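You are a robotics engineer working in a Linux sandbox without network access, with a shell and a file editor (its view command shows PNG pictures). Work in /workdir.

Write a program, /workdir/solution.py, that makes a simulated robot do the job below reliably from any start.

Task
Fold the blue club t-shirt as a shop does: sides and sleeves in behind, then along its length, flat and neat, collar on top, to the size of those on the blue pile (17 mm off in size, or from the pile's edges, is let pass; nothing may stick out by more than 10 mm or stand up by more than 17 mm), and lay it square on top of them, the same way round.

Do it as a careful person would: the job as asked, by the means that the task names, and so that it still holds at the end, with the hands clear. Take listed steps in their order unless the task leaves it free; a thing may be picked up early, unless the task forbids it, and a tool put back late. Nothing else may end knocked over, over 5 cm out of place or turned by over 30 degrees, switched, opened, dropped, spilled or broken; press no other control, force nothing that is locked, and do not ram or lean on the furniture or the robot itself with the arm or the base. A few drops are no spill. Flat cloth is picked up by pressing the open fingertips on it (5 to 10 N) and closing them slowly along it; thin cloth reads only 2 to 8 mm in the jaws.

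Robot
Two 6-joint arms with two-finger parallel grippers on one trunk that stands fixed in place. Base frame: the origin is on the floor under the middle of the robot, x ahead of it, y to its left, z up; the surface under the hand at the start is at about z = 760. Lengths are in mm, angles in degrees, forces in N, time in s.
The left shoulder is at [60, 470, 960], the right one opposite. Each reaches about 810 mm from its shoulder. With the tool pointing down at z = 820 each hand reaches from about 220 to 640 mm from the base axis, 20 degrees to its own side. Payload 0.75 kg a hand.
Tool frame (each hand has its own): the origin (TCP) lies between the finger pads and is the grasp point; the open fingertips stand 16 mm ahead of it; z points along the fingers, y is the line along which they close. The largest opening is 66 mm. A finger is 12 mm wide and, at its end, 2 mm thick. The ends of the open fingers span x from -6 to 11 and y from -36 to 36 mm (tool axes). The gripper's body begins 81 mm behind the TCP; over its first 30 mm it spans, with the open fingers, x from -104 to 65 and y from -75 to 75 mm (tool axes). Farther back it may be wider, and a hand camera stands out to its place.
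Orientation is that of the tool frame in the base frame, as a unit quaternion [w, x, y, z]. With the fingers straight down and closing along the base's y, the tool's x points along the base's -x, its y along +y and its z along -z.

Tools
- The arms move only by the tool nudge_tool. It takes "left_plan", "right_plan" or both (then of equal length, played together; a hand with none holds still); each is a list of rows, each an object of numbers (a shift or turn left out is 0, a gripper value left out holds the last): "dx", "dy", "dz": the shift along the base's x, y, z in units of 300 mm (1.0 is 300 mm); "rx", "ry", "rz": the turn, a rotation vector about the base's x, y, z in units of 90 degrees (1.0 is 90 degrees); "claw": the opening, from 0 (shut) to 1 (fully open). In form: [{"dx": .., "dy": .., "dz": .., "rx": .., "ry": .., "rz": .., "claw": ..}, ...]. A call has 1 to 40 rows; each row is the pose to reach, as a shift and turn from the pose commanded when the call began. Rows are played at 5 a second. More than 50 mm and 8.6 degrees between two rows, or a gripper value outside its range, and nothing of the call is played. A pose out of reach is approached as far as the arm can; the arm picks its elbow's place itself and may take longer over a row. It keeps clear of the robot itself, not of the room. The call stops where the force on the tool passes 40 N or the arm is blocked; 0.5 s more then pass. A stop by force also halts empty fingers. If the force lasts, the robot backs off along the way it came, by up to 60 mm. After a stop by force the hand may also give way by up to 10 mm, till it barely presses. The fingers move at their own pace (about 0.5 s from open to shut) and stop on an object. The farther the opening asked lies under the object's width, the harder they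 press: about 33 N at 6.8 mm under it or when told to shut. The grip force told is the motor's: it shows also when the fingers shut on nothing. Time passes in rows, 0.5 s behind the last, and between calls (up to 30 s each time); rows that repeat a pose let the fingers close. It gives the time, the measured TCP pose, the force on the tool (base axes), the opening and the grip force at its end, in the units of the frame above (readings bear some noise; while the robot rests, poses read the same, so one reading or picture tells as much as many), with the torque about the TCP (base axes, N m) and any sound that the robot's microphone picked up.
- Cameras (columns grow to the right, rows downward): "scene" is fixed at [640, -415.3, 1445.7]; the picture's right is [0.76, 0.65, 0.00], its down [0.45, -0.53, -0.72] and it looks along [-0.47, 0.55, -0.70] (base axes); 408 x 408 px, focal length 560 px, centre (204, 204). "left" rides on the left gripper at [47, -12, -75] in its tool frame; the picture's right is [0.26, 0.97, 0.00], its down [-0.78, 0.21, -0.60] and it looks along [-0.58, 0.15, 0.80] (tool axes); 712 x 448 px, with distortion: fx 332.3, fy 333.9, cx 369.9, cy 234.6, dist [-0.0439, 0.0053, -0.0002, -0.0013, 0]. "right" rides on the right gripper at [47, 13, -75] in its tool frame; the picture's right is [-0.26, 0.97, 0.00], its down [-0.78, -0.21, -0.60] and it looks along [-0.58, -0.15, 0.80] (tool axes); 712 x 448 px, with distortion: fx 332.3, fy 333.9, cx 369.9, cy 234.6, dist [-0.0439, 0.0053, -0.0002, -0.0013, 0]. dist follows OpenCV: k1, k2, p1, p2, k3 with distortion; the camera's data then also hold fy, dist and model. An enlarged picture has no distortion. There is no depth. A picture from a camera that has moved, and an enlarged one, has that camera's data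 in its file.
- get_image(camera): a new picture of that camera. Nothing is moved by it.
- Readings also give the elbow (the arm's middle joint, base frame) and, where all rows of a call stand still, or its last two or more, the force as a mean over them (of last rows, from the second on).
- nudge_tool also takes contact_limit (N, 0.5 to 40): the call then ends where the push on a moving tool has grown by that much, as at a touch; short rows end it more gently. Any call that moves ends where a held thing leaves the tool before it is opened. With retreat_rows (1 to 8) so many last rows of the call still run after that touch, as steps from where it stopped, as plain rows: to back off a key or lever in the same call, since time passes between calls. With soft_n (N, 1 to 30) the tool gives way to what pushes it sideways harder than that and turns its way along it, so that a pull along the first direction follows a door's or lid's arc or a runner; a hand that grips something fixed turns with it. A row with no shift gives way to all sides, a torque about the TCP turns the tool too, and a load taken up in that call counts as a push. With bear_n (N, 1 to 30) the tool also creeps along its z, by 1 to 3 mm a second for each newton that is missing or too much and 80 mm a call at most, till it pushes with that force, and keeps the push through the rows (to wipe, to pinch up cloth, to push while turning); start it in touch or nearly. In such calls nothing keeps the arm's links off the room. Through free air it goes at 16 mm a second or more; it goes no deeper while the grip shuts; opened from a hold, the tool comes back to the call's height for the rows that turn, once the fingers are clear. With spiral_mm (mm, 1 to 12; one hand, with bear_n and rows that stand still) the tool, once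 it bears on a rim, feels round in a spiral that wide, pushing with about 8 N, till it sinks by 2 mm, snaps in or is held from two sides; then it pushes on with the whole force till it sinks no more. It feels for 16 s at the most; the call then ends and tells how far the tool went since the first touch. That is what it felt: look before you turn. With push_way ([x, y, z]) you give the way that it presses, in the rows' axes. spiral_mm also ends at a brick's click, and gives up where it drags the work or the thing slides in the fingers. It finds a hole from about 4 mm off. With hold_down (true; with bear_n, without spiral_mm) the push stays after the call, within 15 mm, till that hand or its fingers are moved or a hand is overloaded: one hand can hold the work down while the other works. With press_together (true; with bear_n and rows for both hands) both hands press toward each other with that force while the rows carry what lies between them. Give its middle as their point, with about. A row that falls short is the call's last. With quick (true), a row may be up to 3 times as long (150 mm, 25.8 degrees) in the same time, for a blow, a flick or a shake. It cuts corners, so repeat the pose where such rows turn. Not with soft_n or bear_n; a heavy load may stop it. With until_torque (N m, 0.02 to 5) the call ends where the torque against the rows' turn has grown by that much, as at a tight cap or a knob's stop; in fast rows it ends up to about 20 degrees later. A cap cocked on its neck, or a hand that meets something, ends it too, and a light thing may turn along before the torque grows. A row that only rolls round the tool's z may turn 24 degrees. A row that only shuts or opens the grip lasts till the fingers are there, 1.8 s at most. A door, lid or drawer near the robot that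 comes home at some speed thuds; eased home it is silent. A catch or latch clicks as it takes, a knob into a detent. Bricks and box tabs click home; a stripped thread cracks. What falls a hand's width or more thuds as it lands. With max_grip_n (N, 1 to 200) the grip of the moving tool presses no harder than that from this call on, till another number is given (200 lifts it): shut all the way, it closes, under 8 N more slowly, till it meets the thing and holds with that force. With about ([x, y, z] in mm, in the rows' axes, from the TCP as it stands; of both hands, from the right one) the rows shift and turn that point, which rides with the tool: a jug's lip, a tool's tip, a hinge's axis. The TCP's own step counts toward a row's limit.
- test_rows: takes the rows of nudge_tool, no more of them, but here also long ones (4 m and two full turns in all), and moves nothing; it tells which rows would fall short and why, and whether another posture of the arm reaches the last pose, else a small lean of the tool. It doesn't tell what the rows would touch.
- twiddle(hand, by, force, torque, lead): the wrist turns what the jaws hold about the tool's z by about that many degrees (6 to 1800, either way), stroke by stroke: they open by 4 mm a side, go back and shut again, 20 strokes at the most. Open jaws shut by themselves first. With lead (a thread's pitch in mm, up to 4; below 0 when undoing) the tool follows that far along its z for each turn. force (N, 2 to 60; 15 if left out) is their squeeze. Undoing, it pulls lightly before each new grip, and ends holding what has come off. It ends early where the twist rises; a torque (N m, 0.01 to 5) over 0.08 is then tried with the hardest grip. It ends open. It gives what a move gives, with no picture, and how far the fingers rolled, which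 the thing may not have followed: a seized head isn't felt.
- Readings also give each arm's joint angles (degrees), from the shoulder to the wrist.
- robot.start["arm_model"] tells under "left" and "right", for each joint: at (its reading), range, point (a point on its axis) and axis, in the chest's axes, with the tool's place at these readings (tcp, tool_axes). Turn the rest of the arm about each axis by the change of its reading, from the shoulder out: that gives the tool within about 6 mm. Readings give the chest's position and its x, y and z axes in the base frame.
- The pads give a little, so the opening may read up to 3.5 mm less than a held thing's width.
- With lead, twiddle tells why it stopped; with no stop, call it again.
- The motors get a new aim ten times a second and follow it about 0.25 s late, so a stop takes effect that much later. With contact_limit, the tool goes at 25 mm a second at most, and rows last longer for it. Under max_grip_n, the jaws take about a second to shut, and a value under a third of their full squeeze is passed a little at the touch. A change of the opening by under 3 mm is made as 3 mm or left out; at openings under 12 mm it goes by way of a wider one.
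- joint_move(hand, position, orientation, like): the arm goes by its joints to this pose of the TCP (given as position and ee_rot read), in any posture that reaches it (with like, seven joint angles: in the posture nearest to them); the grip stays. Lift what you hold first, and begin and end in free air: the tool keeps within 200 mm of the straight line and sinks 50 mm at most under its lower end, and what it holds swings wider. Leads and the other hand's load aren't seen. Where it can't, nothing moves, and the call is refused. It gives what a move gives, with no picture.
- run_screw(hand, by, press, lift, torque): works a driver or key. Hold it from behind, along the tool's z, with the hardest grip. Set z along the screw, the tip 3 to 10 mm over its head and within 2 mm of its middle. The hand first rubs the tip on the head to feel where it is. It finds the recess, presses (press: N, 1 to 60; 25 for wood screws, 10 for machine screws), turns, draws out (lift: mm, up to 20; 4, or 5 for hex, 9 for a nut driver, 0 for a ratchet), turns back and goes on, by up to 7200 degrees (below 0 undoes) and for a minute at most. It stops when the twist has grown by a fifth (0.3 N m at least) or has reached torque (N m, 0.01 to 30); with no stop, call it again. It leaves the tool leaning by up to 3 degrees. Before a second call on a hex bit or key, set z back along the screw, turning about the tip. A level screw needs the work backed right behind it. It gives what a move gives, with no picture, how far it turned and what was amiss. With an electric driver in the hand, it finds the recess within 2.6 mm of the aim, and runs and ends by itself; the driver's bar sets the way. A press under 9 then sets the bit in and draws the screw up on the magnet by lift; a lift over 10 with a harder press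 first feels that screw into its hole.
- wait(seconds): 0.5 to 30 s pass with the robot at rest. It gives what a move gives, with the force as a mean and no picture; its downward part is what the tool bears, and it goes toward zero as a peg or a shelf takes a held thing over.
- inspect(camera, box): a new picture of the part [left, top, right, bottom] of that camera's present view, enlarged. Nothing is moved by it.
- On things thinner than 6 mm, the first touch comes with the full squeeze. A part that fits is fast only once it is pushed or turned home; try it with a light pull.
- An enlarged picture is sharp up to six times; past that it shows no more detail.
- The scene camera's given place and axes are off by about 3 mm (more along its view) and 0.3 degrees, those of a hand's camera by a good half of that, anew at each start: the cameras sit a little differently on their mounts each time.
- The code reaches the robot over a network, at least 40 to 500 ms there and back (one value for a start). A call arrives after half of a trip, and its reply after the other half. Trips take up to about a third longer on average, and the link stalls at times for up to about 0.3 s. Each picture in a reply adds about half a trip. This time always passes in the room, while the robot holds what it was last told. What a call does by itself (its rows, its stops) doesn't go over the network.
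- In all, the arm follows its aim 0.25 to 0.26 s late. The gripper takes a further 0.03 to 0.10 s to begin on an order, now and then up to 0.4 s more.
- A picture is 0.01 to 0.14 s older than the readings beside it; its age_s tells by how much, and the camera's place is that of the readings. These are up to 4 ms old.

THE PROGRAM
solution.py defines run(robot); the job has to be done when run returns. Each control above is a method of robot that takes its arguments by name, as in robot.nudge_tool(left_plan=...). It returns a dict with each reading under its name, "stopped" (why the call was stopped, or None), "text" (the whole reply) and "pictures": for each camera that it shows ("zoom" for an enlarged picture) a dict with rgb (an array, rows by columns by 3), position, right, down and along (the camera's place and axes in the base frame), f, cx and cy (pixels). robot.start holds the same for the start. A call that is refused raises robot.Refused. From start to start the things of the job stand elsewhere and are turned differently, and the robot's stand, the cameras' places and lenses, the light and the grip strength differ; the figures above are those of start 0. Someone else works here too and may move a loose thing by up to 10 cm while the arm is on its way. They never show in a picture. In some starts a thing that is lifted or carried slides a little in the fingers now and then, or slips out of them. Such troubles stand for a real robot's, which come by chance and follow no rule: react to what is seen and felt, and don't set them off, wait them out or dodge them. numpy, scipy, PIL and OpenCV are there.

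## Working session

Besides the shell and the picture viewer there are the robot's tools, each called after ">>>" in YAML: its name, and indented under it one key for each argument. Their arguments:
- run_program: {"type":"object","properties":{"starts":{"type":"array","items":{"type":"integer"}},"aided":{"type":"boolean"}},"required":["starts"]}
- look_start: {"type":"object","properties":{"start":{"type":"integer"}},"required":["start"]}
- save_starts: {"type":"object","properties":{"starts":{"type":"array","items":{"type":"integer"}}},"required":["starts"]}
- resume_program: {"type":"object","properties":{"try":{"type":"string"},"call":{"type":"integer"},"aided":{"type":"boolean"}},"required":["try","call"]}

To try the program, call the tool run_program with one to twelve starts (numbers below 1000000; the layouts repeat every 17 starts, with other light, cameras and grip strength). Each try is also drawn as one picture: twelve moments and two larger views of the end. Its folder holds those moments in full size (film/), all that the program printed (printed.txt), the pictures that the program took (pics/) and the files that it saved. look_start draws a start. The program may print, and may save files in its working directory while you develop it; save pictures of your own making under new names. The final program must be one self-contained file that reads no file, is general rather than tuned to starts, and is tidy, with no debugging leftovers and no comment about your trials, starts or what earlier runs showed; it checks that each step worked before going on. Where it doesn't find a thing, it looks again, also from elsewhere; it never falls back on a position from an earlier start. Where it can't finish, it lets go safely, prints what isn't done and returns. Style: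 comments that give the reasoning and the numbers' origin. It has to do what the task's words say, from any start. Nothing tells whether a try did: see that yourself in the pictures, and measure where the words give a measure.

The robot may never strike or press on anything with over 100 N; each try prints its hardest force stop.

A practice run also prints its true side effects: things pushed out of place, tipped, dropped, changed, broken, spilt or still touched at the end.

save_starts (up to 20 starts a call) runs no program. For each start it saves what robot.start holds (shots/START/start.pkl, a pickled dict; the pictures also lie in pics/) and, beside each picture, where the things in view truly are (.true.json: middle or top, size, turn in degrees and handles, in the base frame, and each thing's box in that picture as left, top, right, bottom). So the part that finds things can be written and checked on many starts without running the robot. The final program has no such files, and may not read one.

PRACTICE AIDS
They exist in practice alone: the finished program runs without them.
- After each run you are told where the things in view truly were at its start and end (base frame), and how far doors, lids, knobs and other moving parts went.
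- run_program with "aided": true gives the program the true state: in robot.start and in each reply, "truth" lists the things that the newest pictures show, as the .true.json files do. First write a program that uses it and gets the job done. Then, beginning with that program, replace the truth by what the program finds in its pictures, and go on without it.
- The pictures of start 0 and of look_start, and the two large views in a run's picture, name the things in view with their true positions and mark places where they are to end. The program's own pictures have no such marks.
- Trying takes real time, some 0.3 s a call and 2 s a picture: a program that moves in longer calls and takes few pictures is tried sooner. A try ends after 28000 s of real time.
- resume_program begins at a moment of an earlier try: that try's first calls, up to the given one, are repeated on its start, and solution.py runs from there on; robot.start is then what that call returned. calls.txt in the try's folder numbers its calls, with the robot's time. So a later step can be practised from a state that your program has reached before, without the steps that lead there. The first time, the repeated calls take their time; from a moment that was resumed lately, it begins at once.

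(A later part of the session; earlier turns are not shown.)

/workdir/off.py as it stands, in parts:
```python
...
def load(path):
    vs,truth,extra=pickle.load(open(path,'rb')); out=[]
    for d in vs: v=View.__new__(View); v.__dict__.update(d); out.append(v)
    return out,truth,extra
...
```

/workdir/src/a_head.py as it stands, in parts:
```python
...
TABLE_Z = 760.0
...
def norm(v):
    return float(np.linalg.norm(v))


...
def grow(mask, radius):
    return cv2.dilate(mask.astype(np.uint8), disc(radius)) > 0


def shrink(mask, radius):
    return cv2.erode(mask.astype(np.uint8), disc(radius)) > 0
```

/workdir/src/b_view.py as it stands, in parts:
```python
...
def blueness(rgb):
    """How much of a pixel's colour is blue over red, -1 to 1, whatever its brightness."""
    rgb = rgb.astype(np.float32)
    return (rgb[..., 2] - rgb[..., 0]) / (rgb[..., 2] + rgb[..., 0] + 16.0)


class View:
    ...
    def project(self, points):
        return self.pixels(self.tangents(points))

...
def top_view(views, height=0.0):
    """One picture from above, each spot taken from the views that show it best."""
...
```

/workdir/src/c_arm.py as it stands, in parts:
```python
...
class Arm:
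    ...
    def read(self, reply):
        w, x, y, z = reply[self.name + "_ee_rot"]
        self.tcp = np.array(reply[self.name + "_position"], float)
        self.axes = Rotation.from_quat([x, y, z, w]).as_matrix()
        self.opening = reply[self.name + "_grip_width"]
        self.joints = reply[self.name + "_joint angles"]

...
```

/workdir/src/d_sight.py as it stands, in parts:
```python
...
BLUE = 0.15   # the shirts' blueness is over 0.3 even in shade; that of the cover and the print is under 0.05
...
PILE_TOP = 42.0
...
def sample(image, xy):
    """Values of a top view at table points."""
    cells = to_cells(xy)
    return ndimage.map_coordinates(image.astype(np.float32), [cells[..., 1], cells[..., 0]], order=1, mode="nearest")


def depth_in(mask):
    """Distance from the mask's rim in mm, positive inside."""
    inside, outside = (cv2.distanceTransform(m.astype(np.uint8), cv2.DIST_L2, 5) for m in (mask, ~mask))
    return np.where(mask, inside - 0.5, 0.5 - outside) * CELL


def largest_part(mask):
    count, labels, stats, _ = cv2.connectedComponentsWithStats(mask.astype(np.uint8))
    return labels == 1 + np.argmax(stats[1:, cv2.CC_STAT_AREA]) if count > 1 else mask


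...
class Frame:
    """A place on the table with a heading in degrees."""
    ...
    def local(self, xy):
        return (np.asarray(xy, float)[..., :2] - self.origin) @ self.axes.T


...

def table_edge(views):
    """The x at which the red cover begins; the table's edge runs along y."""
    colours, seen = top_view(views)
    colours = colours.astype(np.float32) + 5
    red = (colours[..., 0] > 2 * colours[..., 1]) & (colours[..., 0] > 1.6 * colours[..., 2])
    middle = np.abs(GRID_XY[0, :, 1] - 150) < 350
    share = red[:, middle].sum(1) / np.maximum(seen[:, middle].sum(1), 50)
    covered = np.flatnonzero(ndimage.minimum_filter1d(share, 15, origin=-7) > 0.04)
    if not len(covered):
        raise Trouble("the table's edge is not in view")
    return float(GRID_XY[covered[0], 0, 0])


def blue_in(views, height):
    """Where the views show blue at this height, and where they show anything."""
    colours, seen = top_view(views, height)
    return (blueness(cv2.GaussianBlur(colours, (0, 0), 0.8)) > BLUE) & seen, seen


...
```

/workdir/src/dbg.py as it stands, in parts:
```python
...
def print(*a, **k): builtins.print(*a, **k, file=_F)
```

```bash
cd /workdir && mkdir -p old/043 && cp src/*.py old/043/ && python3 - <<'E'
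s=open('src/d_sight.py').read()
s=s.replace('''    inside, outside = (cv2.distanceTransform(m.astype(np.uint8), cv2.DIST_L2, 5) for m in (mask, ~mask))
''','''    inside, outside = (np.minimum(cv2.distanceTransform(m.astype(np.uint8), cv2.DIST_L2, 5), 999) for m in (mask, ~mask))
''')
s=s.replace('''def table_edge(views):''','''def follow(frame, outline, views, height, shifts, turns=(0,)):
    """The frame moved by one of these shifts and turns to where the views show the outline, and the misfit in mm."""
    blue, seen = blue_in(views, height)
    depth, known = depth_in(ndimage.binary_fill_holes(shrink(grow(blue, 3), 3))), shrink(seen, 3)
    found = []
    for turn in turns:
        points = Frame((0, 0), frame.angle + turn)(outline) + frame(shifts)[:, None]
        off = np.where(sample(known, points) > 0.5, np.minimum(np.abs(sample(depth, points)), 8), 4).mean(1)
        off += 0.005 * np.linalg.norm(shifts, axis=1)
        found.append((off.min(), Frame(frame(shifts[np.argmin(off)]), frame.angle + turn)))
    return min(found, key=lambda fit: fit[0])[::-1]


def table_edge(views):''')
s+='''

class Stacked:
    """The shirt on the pile, in the pile's frame: what is left of the room above the pile when each view has
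    cut away all that isn't blue in it. The first two views are from above."""

    STEP = 2.0
    HEIGHTS = np.arange(PILE_TOP + 10, PILE_TOP + 71, STEP)

    def __init__(self, views, pile):
        grid = np.dstack(np.mgrid[-180:181:self.STEP, -160:161:self.STEP])
        points = np.float32([np.dstack([pile(grid), np.full(grid.shape[:2], TABLE_Z + height)]) for height in self.HEIGHTS])
        solid = np.ones(points.shape[:3], bool)
        for view in views:
            colours = cv2.GaussianBlur(view.rgb, (0, 0), 0.7)
            blue = blueness(colours) > BLUE * np.clip(colours.max(2) / 70, 0.35, 1)
            free = ~ndimage.binary_fill_holes(shrink(grow(largest_part(grow(shrink(blue, 1), 1)), 7), 7)) & (view.clear > 0)
            pixels = np.ascontiguousarray(view.project(points).reshape(-1, grid.shape[1], 2), np.float32)
            solid &= cv2.remap(free.astype(np.uint8), pixels, None, cv2.INTER_NEAREST).reshape(solid.shape) == 0
        foot = largest_part(grow(shrink(solid[0], 2), 2))
        self.points = grid[foot]
        self.rim = grid[foot & ~shrink(foot, 1)]
        self.tops = np.where(foot, (solid.cumprod(0).sum(0) - 1) * self.STEP + 10, 0)
        self.height = float(np.sort(self.tops, axis=None)[-20])
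        colours, _ = top_view(views[:2], PILE_TOP + 30)
        red, green, blue = (sample(colours[..., i], pile(self.points)) + 8 for i in range(3))
        inner = shrink(foot, 8)[foot]
        cork = inner & (red > 1.6 * blue) & (green > 0.6 * red)
        self.cork = np.median(self.points[cork], 0) if cork.sum() * self.STEP ** 2 > 150 else None
        self.white = (inner & (red > 0.7 * blue) & ~cork).sum() * self.STEP ** 2
'''
open('src/d_sight.py','w').write(s)
E
cat > t28.py <<'E'
from off import *
for k in (0,1,4,6,8,10,11,13,14):
    V,T,X=load(f'runs/042_start{k}/stacked.views')
    P=sorted([t for t in T if t['name'].startswith('folded')],key=lambda t:-t['centre'][2])[0]; F=Frame(P['centre'][:2],P['yaw']+90)
    t=[t for t in T if t['name'].startswith('blue')][0]; t0=time.time()
    S=Stacked(V,F); C=F.local(np.array(t['corners'])); neck=F.local(np.array(t['neck']))
    print(k,'min',S.points.min(0),C.min(0),'max',S.points.max(0),C.max(0),'h',S.height,t['top_z']-802,'cork',S.cork,'neck-cork',neck-S.cork,'white',S.white,round(time.time()-t0,1))
E
python3 t28.py
```

```text
0 min [-118. -104.] [-116.4  -91.2] max [112. 112.] [109.8 113.1] h 70.0 34.0 cork [-50.  12.] neck-cork [160.7  -8.6] white 3952.0 1.2Traceback (most recent call last):
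  File "/workdir/t28.py", line 7, in <module>
    print(k,'min',S.points.min(0),C.min(0),'max',S.points.max(0),C.max(0),'h',S.height,t['top_z']-802,'cork',S.cork,'neck-cork',neck-S.cork,'white',S.white,round(time.time()-t0,1))
                                                                                                                                ~~~~^~~~~~~
TypeError: unsupported operand type(s) for -: 'float' and 'NoneType'
```

```bash
cd /workdir && ls && wc -l src/*.py && cat mk.sh
```

```text
crop.py
exp.py
fake.py
lib0.py
mk.sh
mont.py
o0.py
off.py
old
old_c_arm.py
old_c_arm2.py
old_xlib.py
pics
probe.py
runs
seq.py
shots
solution.py
src
st.sh
start0
t1.py
t10.py
t11.py
t12.py
t13.py
t14.py
t15.py
t16.py
t17.py
t18.py
t19.py
t2.py
t20.py
t21.py
t22.py
t23.py
t24.py
t25.py
t26.py
t27.py
t28.py
t3.py
t4.py
t5.py
t6.py
t7.py
t8.py
t9.py
t_body.py
t_lag.py
t_map.py
t_reach.py
t_survey.py
v
xlib.py
   65 src/a_head.py
  241 src/b_view.py
  383 src/c_arm.py
  286 src/d_sight.py
   67 src/dbg.py
  167 src/e_cloth.py
  270 src/f_fold.py
  172 src/g_pile.py
 1651 total
#!/bin/bash
# builds the practice program: library + debugging aids + experiment
cd /workdir; cat src/[a-z]_*.py src/dbg.py xlib.py ${1:-exp.py} > solution.py; python3 -c "import ast;ast.parse(open('/workdir/solution.py').read())"; date
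```

```bash
cd /workdir && cat src/a_head.py src/b_view.py src/c_arm.py
```

```text
import re
from contextlib import suppress

import numpy as np
import cv2
from scipy import ndimage
from scipy.optimize import least_squares
from scipy.spatial.transform import Rotation

HANDS = ("left", "right")
TABLE_Z = 760.0
UP = np.array([0.0, 0.0, 1.0])


def unit(v):
    v = np.asarray(v, float)
    return v / max(np.linalg.norm(v), 1e-9)


def norm(v):
    return float(np.linalg.norm(v))


def rot(vector):
    """Rotation matrix of a rotation vector in radians."""
    return cv2.Rodrigues(np.asarray(vector, float))[0]


def rotvec(matrix):
    return Rotation.from_matrix(matrix).as_rotvec()


def at(xy, height=0.0):
    """The point so far above the table."""
    return np.array([xy[0], xy[1], TABLE_Z + height])


def across(v):
    """A plane vector turned a quarter turn to the left."""
    return np.array([-v[1], v[0]])


def heading(degrees):
    return np.array([np.cos(np.radians(degrees)), np.sin(np.radians(degrees))])


def bearing(v):
    return float(np.degrees(np.arctan2(v[1], v[0])))


def wrap(degrees):
    return (degrees + 180.0) % 360.0 - 180.0


def disc(radius):
    return cv2.getStructuringElement(cv2.MORPH_ELLIPSE, (2 * radius + 1,) * 2)


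def grow(mask, radius):
    return cv2.dilate(mask.astype(np.uint8), disc(radius)) > 0


def shrink(mask, radius):
    return cv2.erode(mask.astype(np.uint8), disc(radius)) > 0


# ---------------------------------------------------------------- pictures

# Top views are drawn on one grid over the table: rows run along x, columns along y.
CELL = 1.5
GRID_ORIGIN = np.array([150.0, -810.0])
GRID_SHAPE = (520, 1000)

# Outlines of the fingers in the left camera, as tangents (right, down); the right
# camera is its mirror image. They are drawn a little wide, as the mounts vary.
OPEN_FINGERS = (
    [(-1.3, -0.27), (-0.30, -0.335), (-0.30, -0.21), (-0.90, 0.78), (-1.3, 0.78)],
    [(0.325, -0.175), (0.262, -0.07), (0.435, 0.78), (1.3, 0.78), (1.3, 0.30), (0.87, 0.13)],
)
SHUT_FINGERS = (
    [(0.01, -0.26), (-0.30, -0.13), (-0.52, -0.16), (-0.67, -0.07), (-0.79, 0.20), (-0.80, 0.38),
     (-1.1, 0.78), (1.0, 0.78), (0.91, 0.35), (0.82, 0.13), (0.46, 0.05)],
)


def to_cells(xy):
    """Table coordinates to (column, row) of the grid."""
    return ((np.asarray(xy, float)[..., :2] - GRID_ORIGIN) / CELL)[..., ::-1]


def from_cells(cells):
    return np.asarray(cells, float)[..., ::-1] * CELL + GRID_ORIGIN


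GRID_XY = from_cells(np.dstack(np.meshgrid(np.arange(GRID_SHAPE[1]),
                                           np.arange(GRID_SHAPE[0])))).astype(np.float32)


def blueness(rgb):
    """How much of a pixel's colour is blue over red, -1 to 1, whatever its brightness."""
    rgb = rgb.astype(np.float32)
    return (rgb[..., 2] - rgb[..., 0]) / (rgb[..., 2] + rgb[..., 0] + 16.0)


class View:
    """One picture with its camera; place and axes are corrected once it has been located."""

    def __init__(self, picture, camera, opening=None):
        self.camera = camera
        self.rgb = np.asarray(picture["rgb"])
        self.told_place = np.array(picture["position"], float)
        axes = np.array([picture["right"], picture["down"], picture["along"]], float).T
        self.told_axes = Rotation.from_matrix(axes).as_matrix()
        self.place, self.axes = self.told_place.copy(), self.told_axes.copy()
        self.focal = np.array([picture["f"], picture.get("fy", picture["f"])], float)
        self.centre = np.array([picture["cx"], picture["cy"]], float)
        self.dist = np.array(picture.get("dist", np.zeros(5)), float)
        self.located = False
        self.clear = np.ones(self.rgb.shape[:2], np.uint8)
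        if opening is not None:
            for outline in OPEN_FINGERS if opening > 60 else SHUT_FINGERS + OPEN_FINGERS * (opening > 12):
                outline = np.array(outline) * (1 if camera == "left" else -1, 1)
                cv2.fillPoly(self.clear, [np.int32(np.round(self.pixels(outline)))], 0)

    def pixels(self, tangents):
        x, y = tangents[..., 0], tangents[..., 1]
        k1, k2, p1, p2, k3 = self.dist.astype(x.dtype)
        r2 = np.minimum(x * x + y * y, 3.0)
        gain = 1 + r2 * (k1 + r2 * (k2 + r2 * k3))
        u = x * gain + 2 * p1 * x * y + p2 * (r2 + 2 * x * x)
        v = y * gain + 2 * p2 * x * y + p1 * (r2 + 2 * y * y)
        return np.stack([u, v], -1) * self.focal.astype(x.dtype) + self.centre.astype(x.dtype)

    def tangents(self, points):
        """Directions of base-frame points in the camera; points behind it land far outside."""
        points = np.asarray(points)
        local = (points - self.place.astype(points.dtype)) @ self.axes.astype(points.dtype)
        return np.where(local[..., 2:] > 5, local[..., :2] / np.maximum(local[..., 2:], 5), 3)

    def project(self, points):
        return self.pixels(self.tangents(points))

    def rays(self, pixels):
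        matrix = np.array([[self.focal[0], 0, self.centre[0]], [0, self.focal[1], self.centre[1]], [0, 0, 1]])
        flat = cv2.undistortPoints(np.asarray(pixels, float).reshape(-1, 1, 2), matrix, self.dist)[:, 0]
        return np.c_[flat, np.ones(len(flat))] @ self.axes.T

    def on_plane(self, pixels, height=0.0):
        rays = self.rays(pixels)
        return (self.place + rays * ((TABLE_Z + height - self.place[2]) / rays[:, 2:]))[:, :2]

    def from_above(self, height=0.0):
        """The picture redrawn on the grid: colours, what is seen, and mm per pixel there."""
        points = np.dstack([GRID_XY, np.full(GRID_SHAPE, TABLE_Z + height, np.float32)])
        uv = np.ascontiguousarray(self.project(points), np.float32)
        colours = cv2.remap(self.rgb, uv, None, cv2.INTER_LINEAR)
        seen = cv2.remap(self.clear * 255, uv, None, cv2.INTER_LINEAR) > 250
        offset = points - self.place.astype(np.float32)
        reach = np.linalg.norm(offset, axis=2)
        depth = np.maximum(offset @ self.axes[:, 2].astype(np.float32), 1)
        coarse = np.sqrt(depth ** 3 / max(self.place[2] - TABLE_Z - height, 1)) / self.focal[0]
        return colours, seen & (reach < 4 * (self.place[2] - TABLE_Z)), coarse.astype(np.float32)

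    def pattern(self):
        """The table cover's pattern from above, free of the lighting, and where it shows."""
        colours, seen, coarse = self.from_above()
        smooth = cv2.GaussianBlur(colours, (0, 0), 1.0)
        blue = shrink(blueness(smooth) > 0.15, 3)
        lit = cv2.blur(smooth.max(2), (9, 9)) > 14
        seen = shrink(seen & lit & ~grow(blue, 7), 1) & (coarse < 4.5)
        weight = seen.astype(np.float32)
        green = np.log(smooth[..., 1].astype(np.float32) + 12)
        mean = cv2.GaussianBlur(green * weight, (0, 0), 6) / (cv2.GaussianBlur(weight, (0, 0), 6) + 1e-6)
        return (green - mean) * weight, seen, coarse


def match_patches(pattern, seen, reference, known, search, half=14, most=110):
    """Pairs of table points that show the same piece of pattern in two top views."""
    size = (2 * half + 1,) * 2
    whole = cv2.blur(seen.astype(np.float32), size) > 0.97
    whole &= cv2.blur(pattern * pattern, size) > 0.08 ** 2
    whole &= cv2.blur(known.astype(np.float32), size) > 0.8
    margin = half + search
    whole[:margin] = whole[-margin - 1:] = whole[:, :margin] = whole[:, -margin - 1:] = False
    stride = max(6, int(np.sqrt(whole.sum() / most)))
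    pairs = []
    for row, col in np.argwhere(whole[::stride, ::stride]) * stride:
        patch = pattern[row - half:row + half + 1, col - half:col + half + 1]
        area = reference[row - margin:row + margin + 1, col - margin:col + margin + 1]
        score = cv2.matchTemplate(area, patch, cv2.TM_CCOEFF_NORMED)
        _, best, _, (u, v) = cv2.minMaxLoc(score)
        if best < 0.55 or not (0 < u < 2 * search and 0 < v < 2 * search):
            continue
        du = (score[v, u + 1] - score[v, u - 1]) / (2 * (2 * best - score[v, u + 1] - score[v, u - 1]) + 1e-9)
        dv = (score[v + 1, u] - score[v - 1, u]) / (2 * (2 * best - score[v + 1, u] - score[v - 1, u]) + 1e-9)
        pairs.append([(col, row), (col + u + du - search, row + v + dv - search)])
    return from_cells(np.array(pairs, float).reshape(-1, 2, 2))


def consistent(pairs, tolerance):
    """The pairs that one mapping between two views of a plane explains."""
    if len(pairs) < 8:
        return pairs[:0]
    _, good = cv2.findHomography(pairs[:, 0], pairs[:, 1], cv2.RANSAC, tolerance)
    good = np.zeros(len(pairs), bool) if good is None else good[:, 0] > 0
    return pairs[good] if good.sum() >= max(8, 0.3 * len(pairs)) else pairs[:0]


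def local_rays(view, xy):
    return (np.c_[xy, np.full(len(xy), TABLE_Z)] - view.place) @ view.axes


def hit_table(place, axes, rays):
    rays = rays @ axes.T
    return place[:2] + rays[:, :2] * ((TABLE_Z - place[2]) / rays[:, 2:])


class TableMap:
    """The pattern of the table cover as a map, on which every later picture is located.

    The arms' readings are degrees off, which is centimetres on the table; the
    pattern gives a camera's place to about a millimetre.
    """

    def __init__(self, views):
        for search, tolerance in ((40, 5.0), (10, 2.5), (4, 1.5)):
            links = self.adjust(views, search, tolerance)
        self.sum = np.zeros(GRID_SHAPE, np.float32)
        self.weight = np.zeros(GRID_SHAPE, np.float32)
        for view, count in zip(views, links):
            view.located = count >= 25
            if view.located:
                self.add(view)

    @staticmethod
    def adjust(views, search, tolerance):
        """Move all cameras till their pictures agree; the told poses are weak anchors."""
        tops = [view.pattern() for view in views]
        ties, links = [], np.zeros(len(views), int)
        for i in range(len(views)):
            for j in range(i):
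                pairs = consistent(match_patches(*tops[i][:2], *tops[j][:2], search, most=50), tolerance)
                if len(pairs):
                    ties.append((i, j, local_rays(views[i], pairs[:, 0]), local_rays(views[j], pairs[:, 1])))
                    links[[i, j]] += len(pairs)
        # Errors of the told poses as the robot's description gives them (mm, radians).
        slack = np.array([[3] * 3 + [0.005] * 3 if v.camera == "scene" else [7] * 3 + [0.07] * 3 for v in views])

        now = np.array([np.r_[v.place - v.told_place, rotvec(v.axes @ v.told_axes.T)] for v in views])

        def poses(x):
            moves = now + x.reshape(-1, 6) * slack
            return [(v.told_place + d[:3], rot(d[3:]) @ v.told_axes) for v, d in zip(views, moves)]

        def misfit(x):
            cameras = poses(x)
            gaps = [(hit_table(*cameras[i], a) - hit_table(*cameras[j], b)).ravel() for i, j, a, b in ties]
            return np.concatenate([gap / np.sqrt(1 + np.abs(gap)) for gap in gaps] + [x + (now / slack).ravel()])

        for view, pose in zip(views, poses(least_squares(misfit, np.zeros(now.size), max_nfev=15).x)):
            view.place, view.axes = pose
        return links

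    def add(self, view, only_new=False):
        pattern, seen, coarse = view.pattern()
        weight = seen / np.maximum(coarse, 1.0) ** 4
        if only_new:
            weight[self.weight > 0] *= 0.05
        self.sum += pattern * weight
        self.weight += weight

    def locate(self, view, search=30):
        """Correct a view's pose by the map; it keeps its predicted pose if too little pattern shows."""
        reference = self.sum / (self.weight + 1e-9)
        place, axes = view.place, view.axes
        slack = np.array([6.0] * 3 + [0.03] * 3)
        for reach, tolerance in ((search, 4.0), (5, 1.5)):
            pattern, seen, _ = view.pattern()
            pairs = consistent(match_patches(pattern, seen, reference, self.weight > 0, reach), tolerance)
            if len(pairs) < 12:
                view.place, view.axes = place, axes
                return False
            rays = local_rays(view, pairs[:, 0])

            def misfit(x):
                d = x * slack
                return np.r_[(hit_table(place + d[:3], rot(d[3:]) @ axes, rays) - pairs[:, 1]).ravel(), x]

            fit = least_squares(misfit, np.zeros(6))
            view.place, view.axes = place + (fit.x * slack)[:3], rot((fit.x * slack)[3:]) @ axes
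        view.located = True
        return True


def top_view(views, height=0.0):
    """One picture from above, each spot taken from the views that show it best."""
    total = np.zeros(GRID_SHAPE + (3,), np.float32)
    weights = np.zeros(GRID_SHAPE, np.float32)
    for view in views:
        colours, seen, coarse = view.from_above(height)
        inward = np.minimum(cv2.distanceTransform(seen.astype(np.uint8), cv2.DIST_L2, 3) / 15, 1)
        weight = inward ** 2 / np.maximum(coarse, 0.7) ** 6
        total += colours * weight[..., None]
        weights += weight
    return (total / (weights[..., None] + 1e-12)).astype(np.uint8), weights > 0


# ---------------------------------------------------------------- arms

TIP = np.array([2.5, 0.0, 16.0])   # middle of the fingertips in the tool frame
JAWS = 66.0
# From the fingertips, in tool axes: the gripper's cross-shaped body; with it the open fingers and the wrist.
BODY = np.array([(x, side * y, z) for x, y in ((-106, 40), (-25, 75), (25, 75), (63, 40))
                 for side in (1, -1) for z in (-97.0, -135.0)])
HAND = np.vstack([BODY, [(x, y, 0) for x in (-9, 9) for y in (-36, 36)],
                  [(*heading(angle) * 52, -250) for angle in range(0, 360, 45)]])
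WAYS = np.array([unit(np.r_[heading(angle), slope]) for angle in range(0, 360, 10) for slope in (-1, -0.4, 0, 0.4, 1)])
APART = 14.0      # the least gap between the hands; each may be some millimetres from where it is thought to be
MOST_TURN = 138.0   # of a hand from the way that its arm points; the wrist ends at 175, and leaning uses up some
# Friction holds the three big joints still while their aim is within this much of them.
PLAY = np.radians([0.27, 0.62, 0.55])
UPPER_ARM_KINK = 11.3   # the line shoulder-elbow leans this much more than the shoulder joint reads


def tool_axes(facing, lean=0.0):
    """Fingers level on the table; the tool leans by `lean` degrees, its tips toward `facing`.

    The hand camera looks toward `facing` too, and the fingers close across it.
    """
    angles = np.stack(np.broadcast_arrays(facing, np.negative(lean)), -1)
    return Rotation.from_euler("ZY", angles, degrees=True).as_matrix() * (-1, 1, -1)


def tipped(axes, way, degrees):
    """Tool axes leaned so much, with the tips toward `way`."""
    turns = np.multiply.outer(np.radians(degrees), np.r_[-across(heading(way)), 0])
    return Rotation.from_rotvec(turns).as_matrix() @ axes


def gaps(left_tip, left_axes, right_tip, right_axes):
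    """The gap between the hands for each pair from two stacks of tool axes, by the plane that parts them best."""
    left, right = (WAYS @ (tip[:, None] + axes @ HAND.T) for tip, axes in ((left_tip, left_axes), (right_tip, right_axes)))
    return (right.min(2) - left.max(2)[:, None]).max(2)
< truncated lines 344-431 >
...3], rot(lead[3:]) @ self.axes)

    def arrived(self, aim, offset, trust):
        """Learn from where a move has ended."""
        self.moves += 1
        self.aim = aim
        jacobian = self.jacobian(self.tcp, self.axes)
        gap = np.r_[aim.tip - self.tcp, rotvec(aim.axes @ self.axes.T)]
        self.offset = self.offset + trust * (gap - jacobian[:, :3] @ self.strain - self.offset)
        self.strain = np.clip(np.linalg.lstsq(jacobian, gap - offset, rcond=None)[0][:3], -PLAY, PLAY)
        self.rest = gap - jacobian[:, :3] @ self.strain

    def carried(self, pose, shift):
        """The pose shifted a little by the big joints alone, so that the wrist's play stays out of it."""
        jacobian = self.jacobian(self.tcp, self.axes)[:, :3]
        levers = jacobian[:3] + np.cross(jacobian[3:].T, self.axes @ TIP).T
        turns = np.linalg.solve(levers.T @ levers + 30.0 ** 2 * np.eye(3), levers.T @ shift)
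        return Pose(pose.tip + levers @ turns, rot(jacobian[3:] @ turns) @ pose.axes)

    def note(self, view):
        """Learn from a located picture how far the tool is from its reading."""
        turn = view.axes @ view.told_axes.T
        shift = view.place + turn @ (self.tcp - view.told_place) - self.tcp
        scale = np.array([2.0] * 3 + [0.012] * 3)   # how well a picture tells it (mm, radians)
        rows = self.jacobian(self.tcp, self.axes) / scale[:, None]
        self.sightings.append((self.tcp, self.moves, rows.T @ rows, rows.T @ (np.r_[shift, rotvec(turn)] / scale)))

    def error(self, tcp, axes):
        """Shift and turn from reading to truth, as joint offsets fitted to near and recent sightings."""
        if not self.sightings:
            return np.zeros(6)
        places, moves, normals, sides = map(np.array, zip(*self.sightings[-40:]))
        weights = (0.5 + np.linalg.norm(places - tcp, axis=1) / 100 + 0.3 * np.minimum(self.moves - moves, 3)) ** -2
        offsets = np.linalg.solve(np.eye(6) / 0.04 ** 2 + np.tensordot(weights, normals, 1), weights @ sides)
        return self.jacobian(tcp, axes) @ offsets

    def truth_of(self, tcp, axes, opening=None):
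        error = self.error(tcp, axes)
        axes = rot(error[3:]) @ axes
        return Pose(tcp + error[:3] + axes @ TIP, axes, opening)

    def reading_for(self, pose):
        """The reading at which the tool truly has this pose."""
        tcp = pose.tip - pose.axes @ TIP
        error = self.error(tcp, pose.axes)
        error = self.error(tcp - error[:3], rot(-error[3:]) @ pose.axes)
        return tcp - error[:3], rot(-error[3:]) @ pose.axes

    def spare(self, tip, axes):
        """Degrees (or mm of clearance) left to the nearest limit, for a stack of tool axes."""
        error = self.error(tip - axes[0] @ TIP, axes[0])
        pointing = axes[:, :, 2] @ rot(-error[3:]).T
        wrist = tip - error[:3] - axes @ TIP - pointing * self.hand - self.shoulder
        span, radius = np.linalg.norm(wrist, axis=1), np.linalg.norm(wrist[:, :2], axis=1)
        cosine = (self.upper ** 2 - self.fore ** 2 + span ** 2) / (2 * span * self.upper)
        upper = np.arctan2(radius, wrist[:, 2]) - np.arccos(np.minimum(cosine, 1))
        elbow = self.upper * np.c_[wrist[:, :2] * (np.sin(upper) / radius)[:, None], np.cos(upper)]
        forearm = (wrist - elbow) / self.fore
        pitch = np.c_[-wrist[:, 1], wrist[:, 0], 0 * radius] / radius[:, None]
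        ahead, aside, under = (np.sum(pointing * axis, 1) for axis in (forearm, pitch, np.cross(pitch, forearm)))
        bend, roll = np.degrees([np.arctan2(np.hypot(aside, under), ahead), np.arctan2(np.abs(aside), under)])
        body = tip + np.swapaxes(axes @ BODY.T, 1, 2)
        if self.pile is not None:
            over = np.abs(self.pile.local(body)) < (PILE_LENGTH / 2 + 25, PILE_WIDTH / 2 + 25)
            body[..., 2] -= PILE_TOP * over.all(2)
        clearance = body[..., 2].min(1) - TABLE_Z
        # The arms stand on a bench: a wrist must stay ahead of x = 203 or over z = 980, as test_rows tells.
        bench = np.maximum(*(wrist + self.shoulder - (203, 0, 980)).T[::2])
        # Kept in hand: 14 mm of stretch, 1.5 degrees at the shoulder, 6 at the wrist and 8 mm under the
        # gripper's body. Near the straight wrist, or bent upward from it, the forearm would roll over.
        return np.min([(self.upper + self.fore - 14 - span) / 5, self.most_bend - 6 - bend, clearance - 8,
                       self.most_shoulder - 1.5 - np.degrees(upper) + UPPER_ARM_KINK, bend - 20, 95 - roll, bench / 3], 0)

    def leaned(self, pose):
        """The pose, leaned in the arm's plane no more than the arm needs to reach it, and what is then spare."""
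        axes = tipped(pose.axes, bearing(pose.tip - self.shoulder), sorted(range(-60, 110), key=abs))
        spare = self.spare(pose.tip, axes)
        best = np.argmax(np.minimum(spare, 0))
        return Pose(pose.tip, axes[best], pose.opening), spare[best]

    def within_reach(self, pose):
        """The pose with the lean that it needs; if no lean will do, it is drawn in toward the shoulder."""
        inward = np.r_[unit((self.shoulder - pose.tip)[:2]), 0.0]
        for short in range(0, 300, 3):
            near, spare = self.leaned(pose.shifted(inward * short, pose.opening))
            if spare >= 0:
                break
        return near

    def upright(self, tip, opening=None, turn=0.0):
        """Fingers down at `tip`, turned so much from the way that the arm points."""
        return Pose(tip, tool_axes(bearing(tip - self.shoulder) + turn), opening)

    def gaze(self, point, turn, lean, distance):
        """The pose from which the left camera sees `point` between the open fingers; it leans more if it must."""
        sight = np.array([44.5, -12, -91]) + distance * np.array([-0.332, 0.083, 0.94])   # from the fingertips
        for axes in tool_axes(bearing(point - self.shoulder) + turn, np.arange(lean, 70, 3.0)):
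            if self.spare(point - axes @ sight, axes[None])[0] >= 0:
                break
        return Pose(point - axes @ sight, axes, JAWS)

    def halfway(self, first, second):
        """The pose between two others. The wrist can't roll round by the back, so it takes the long way."""
        middle = first.toward(second, 0.5)
        turns = [wrap(pose.facing() - bearing(pose.tip - self.shoulder)) for pose in (first, second)]
        return self.upright(middle.tip, middle.opening, np.mean(turns)) if np.ptp(turns) > 130 else middle

    def stances(self, tip, ridge, turns):
        """The best ways to stand at `tip` with both fingertips level, for a ridge of cloth that runs along
        `ridge`, the hand's turn being between the two `turns`: their faults, and their tool axes."""
        straight = bearing(tip - self.shoulder)
        turn, lean = np.mgrid[0:360:5, -52:53:4].reshape(2, -1)
        turn = wrap(turn + ridge - straight)
        axes = tool_axes(straight + turn, lean)
        fault = (wrap(2 * (straight + turn - ridge)) / 2) ** 2 + 0.1 * lean ** 2 + 0.005 * turn ** 2
        fault[(self.spare(tip, axes) < 0.5) | (turn < turns[0]) | (turn > turns[1])] = np.inf
        best = np.argsort(fault)[:150]
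        return fault[best], axes[best]


class Trouble(Exception):
    """A step has not worked; what lies on the table has to be looked at afresh."""


class Rig:
    """Both arms and their cameras."""

    def __init__(self, robot):
        self.robot = robot
        self.arms = {hand: Arm(hand, robot.start) for hand in HANDS}
        self.map = None

    def pose(self, hand):
        """Where the hand truly is."""
        arm = self.arms[hand]
        return arm.truth_of(arm.tcp, arm.axes, arm.opening)

    def send(self, rows, **options):
        """One call of the arms' tool; the rows are aims, for each hand."""
        arguments = {}
        for hand in rows[0]:
            start = self.arms[hand].aim
            arguments[hand + "_plan"] = plan = []
            for pose in (row[hand] for row in rows):
                values = np.r_[(pose.tip - start.tip) / 300, rotvec(pose.axes @ start.axes.T) / (np.pi / 2)]
                plan.append(dict(zip(("dx", "dy", "dz", "rx", "ry", "rz"), map(float, values))))
                if pose.opening is not None:
                    plan[-1]["claw"] = float(np.clip(pose.opening / JAWS, 0, 1))
        reply = self.robot.nudge_tool(**arguments, **options)
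        for arm in self.arms.values():
            arm.read(reply)
        return reply

    def play(self, plans, fine=False, **options):
        """Play rows of true poses, as many for each hand. Fine moves go on from the last one's error."""
        arms = {hand: self.arms[hand] for hand in plans}
        wanted = [{hand: Pose(*arms[hand].reading_for(pose), pose.opening) for hand, pose in zip(plans, poses)}
                  for poses in zip(*plans.values())]
        while wanted:
            offsets = {hand: arm.rest if fine else arm.offset for hand, arm in arms.items()}
            aims = [arm.aims_for([row[hand] for row in wanted], offsets[hand]) for hand, arm in arms.items()]
            rows, served, last = [], [], {hand: arm.aim for hand, arm in arms.items()}
            for index, poses in enumerate(zip(*aims)):   # no step may pass 50 mm or 8.6 degrees
                row = dict(zip(arms, poses))
                parts = max(last[hand].steps_to(row[hand], 49.5, 8.5) for hand in arms)
                rows += [{hand: last[hand].toward(row[hand], (i + 1) / parts) for hand in arms} for i in range(parts)]
                served += [index] * (parts - 1) + [index + 1]
                last = row
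            reply = self.send(rows[:40], **options)
            # A row that falls short is the call's last; that hand's aim is then as far as it has got.
            short = dict(re.findall(r"(left|right) hand out of reach[^:]*: row (\d+)", reply["text"]))
            end = min([len(rows), 40] + [int(row) for row in short.values()]) - 1
            done = max(served[end], served[end - 1] * (end > 0) + bool(short))
            for hand, arm in arms.items():
                aim = Pose(rows[end][hand].tip, rows[end][hand].axes)
                if reply["stopped"] or hand in short or norm(aim.tip - arm.tcp - offsets[hand][:3]) > 40:
                    aim = arm.likely_aim(reply["stopped"])
                # Only a free arm tells its usual error, and the first moves tell most.
                free = arm.opening > 20 and not fine and done == len(wanted)
                arm.arrived(aim, offsets[hand], max(0.25, 1 / (1.3 + arm.moves)) * free)
            if reply["stopped"]:
                raise Trouble("a move was stopped: %s" % reply["stopped"])
            goal, wanted = wanted[done - 1], wanted[done:]
            if done and any(norm(goal[hand].tip - arm.tcp) > 45 for hand, arm in arms.items()):
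                raise Trouble("an arm has fallen short")

    def reachable(self, poses, linked):
        """The poses as the arms can take them. Linked hands hold one cloth: where one falls short, both give way."""
        for _ in range(3):
            near = {hand: self.arms[hand].within_reach(pose) for hand, pose in poses.items()}
            short = max((near[hand].tip - poses[hand].tip for hand in poses), key=norm)
            if not linked or norm(short) < 1:
                break
            poses = {hand: pose.shifted(short, pose.opening) for hand, pose in poses.items()}
        if len(near) == 2:   # where the hands come close, the left one leans out of the way
            left, right = near["left"], near["right"]
            axes = tipped(left.axes, bearing(right.tip - left.tip), np.arange(0, 60, 2.0))
            room = np.minimum(gaps(left.tip, axes, right.tip, right.axes[None])[:, 0], APART)
            room[1:] += 5 * np.minimum(self.arms["left"].spare(left.tip, axes)[1:], 0)
            near["left"] = Pose(left.tip, axes[np.argmax(room)], left.opening)
            if room.max() < APART - 6: print('DBG close', room.max(), left.tip, right.tip)
        return near

    def stances(self, grips):
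        """Level poses for one hand or both, clear of each other; `grips` holds what Arm.stances takes."""
        faults, axes = zip(*(self.arms[hand].stances(*grip) for hand, grip in grips.items()))
        tips, fault = [grip[0] for grip in grips.values()], faults[0]
        if len(grips) == 2:
            fault = np.where(gaps(tips[0], axes[0], tips[1], axes[1]) < APART, np.inf, np.add.outer(*faults))
        if np.isinf(fault.min()):
            return None
        best = np.unravel_index(np.argmin(fault), fault.shape)
        return {hand: Pose(tip, stack[i]) for hand, tip, stack, i in zip(grips, tips, axes, best)}

    def go(self, *waypoints, step=42.0, turn=7.5, stay=0, linked=False, fine=False):
        """Lead the hands through waypoints (each a pose for every hand), leaning them as reach demands."""
        last, rows = {hand: self.pose(hand) for hand in waypoints[0]}, []
        for poses in waypoints:
            poses = self.reachable(poses, linked)
            middle = {hand: self.arms[hand].halfway(last[hand], poses[hand]) for hand in poses}
            count = max(middle[hand].steps_to(poses[hand], step / 2, turn / 2) for hand in poses)
            for share in np.linspace(0, 2, count + 1)[1:]:
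                ends = (last, middle, share) if share < 1 else (middle, poses, share - 1)
                rows.append(self.reachable({h: ends[0][h].toward(ends[1][h], ends[2]) for h in poses}, linked))
            last = poses
        self.play({hand: [row[hand] for row in rows + rows[-1:] * stay] for hand in last}, fine)

    def settle(self, tips, tolerance=2.0, tries=2):
        """Friction leaves the fingertips some millimetres off: move on by what is missing."""
        for _ in range(tries):
            plans = {}
            for hand, tip in tips.items():
                now = self.pose(hand)
                if norm(tip - now.tip) > tolerance:
                    plans[hand] = [self.arms[hand].carried(now, (tip - now.tip) * share) for share in (0.6, 1.0)]
            if not plans:
                break
            self.play(plans, fine=True)

    def grip(self, openings, **options):
        """Move the fingers alone."""
        self.send([{hand: self.arms[hand].aim.shifted(0, opening) for hand, opening in openings.items()}], **options)

    def view(self, hand, picture):
        """A hand camera's picture, with its pose as far as the arm's errors are known."""
        arm = self.arms[hand]
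        view = View(picture, hand, arm.opening)
        error = arm.error(arm.tcp, arm.axes)
        turn = rot(error[3:])
        view.place = arm.tcp + error[:3] + turn @ (view.told_place - arm.tcp)
        view.axes = turn @ view.told_axes
        return view

    def look(self, hand):
        view = self.view(hand, self.robot.get_image(camera=hand)["pictures"][hand])
        if self.map is not None and self.map.locate(view):
            self.arms[hand].note(view)
        return view
```

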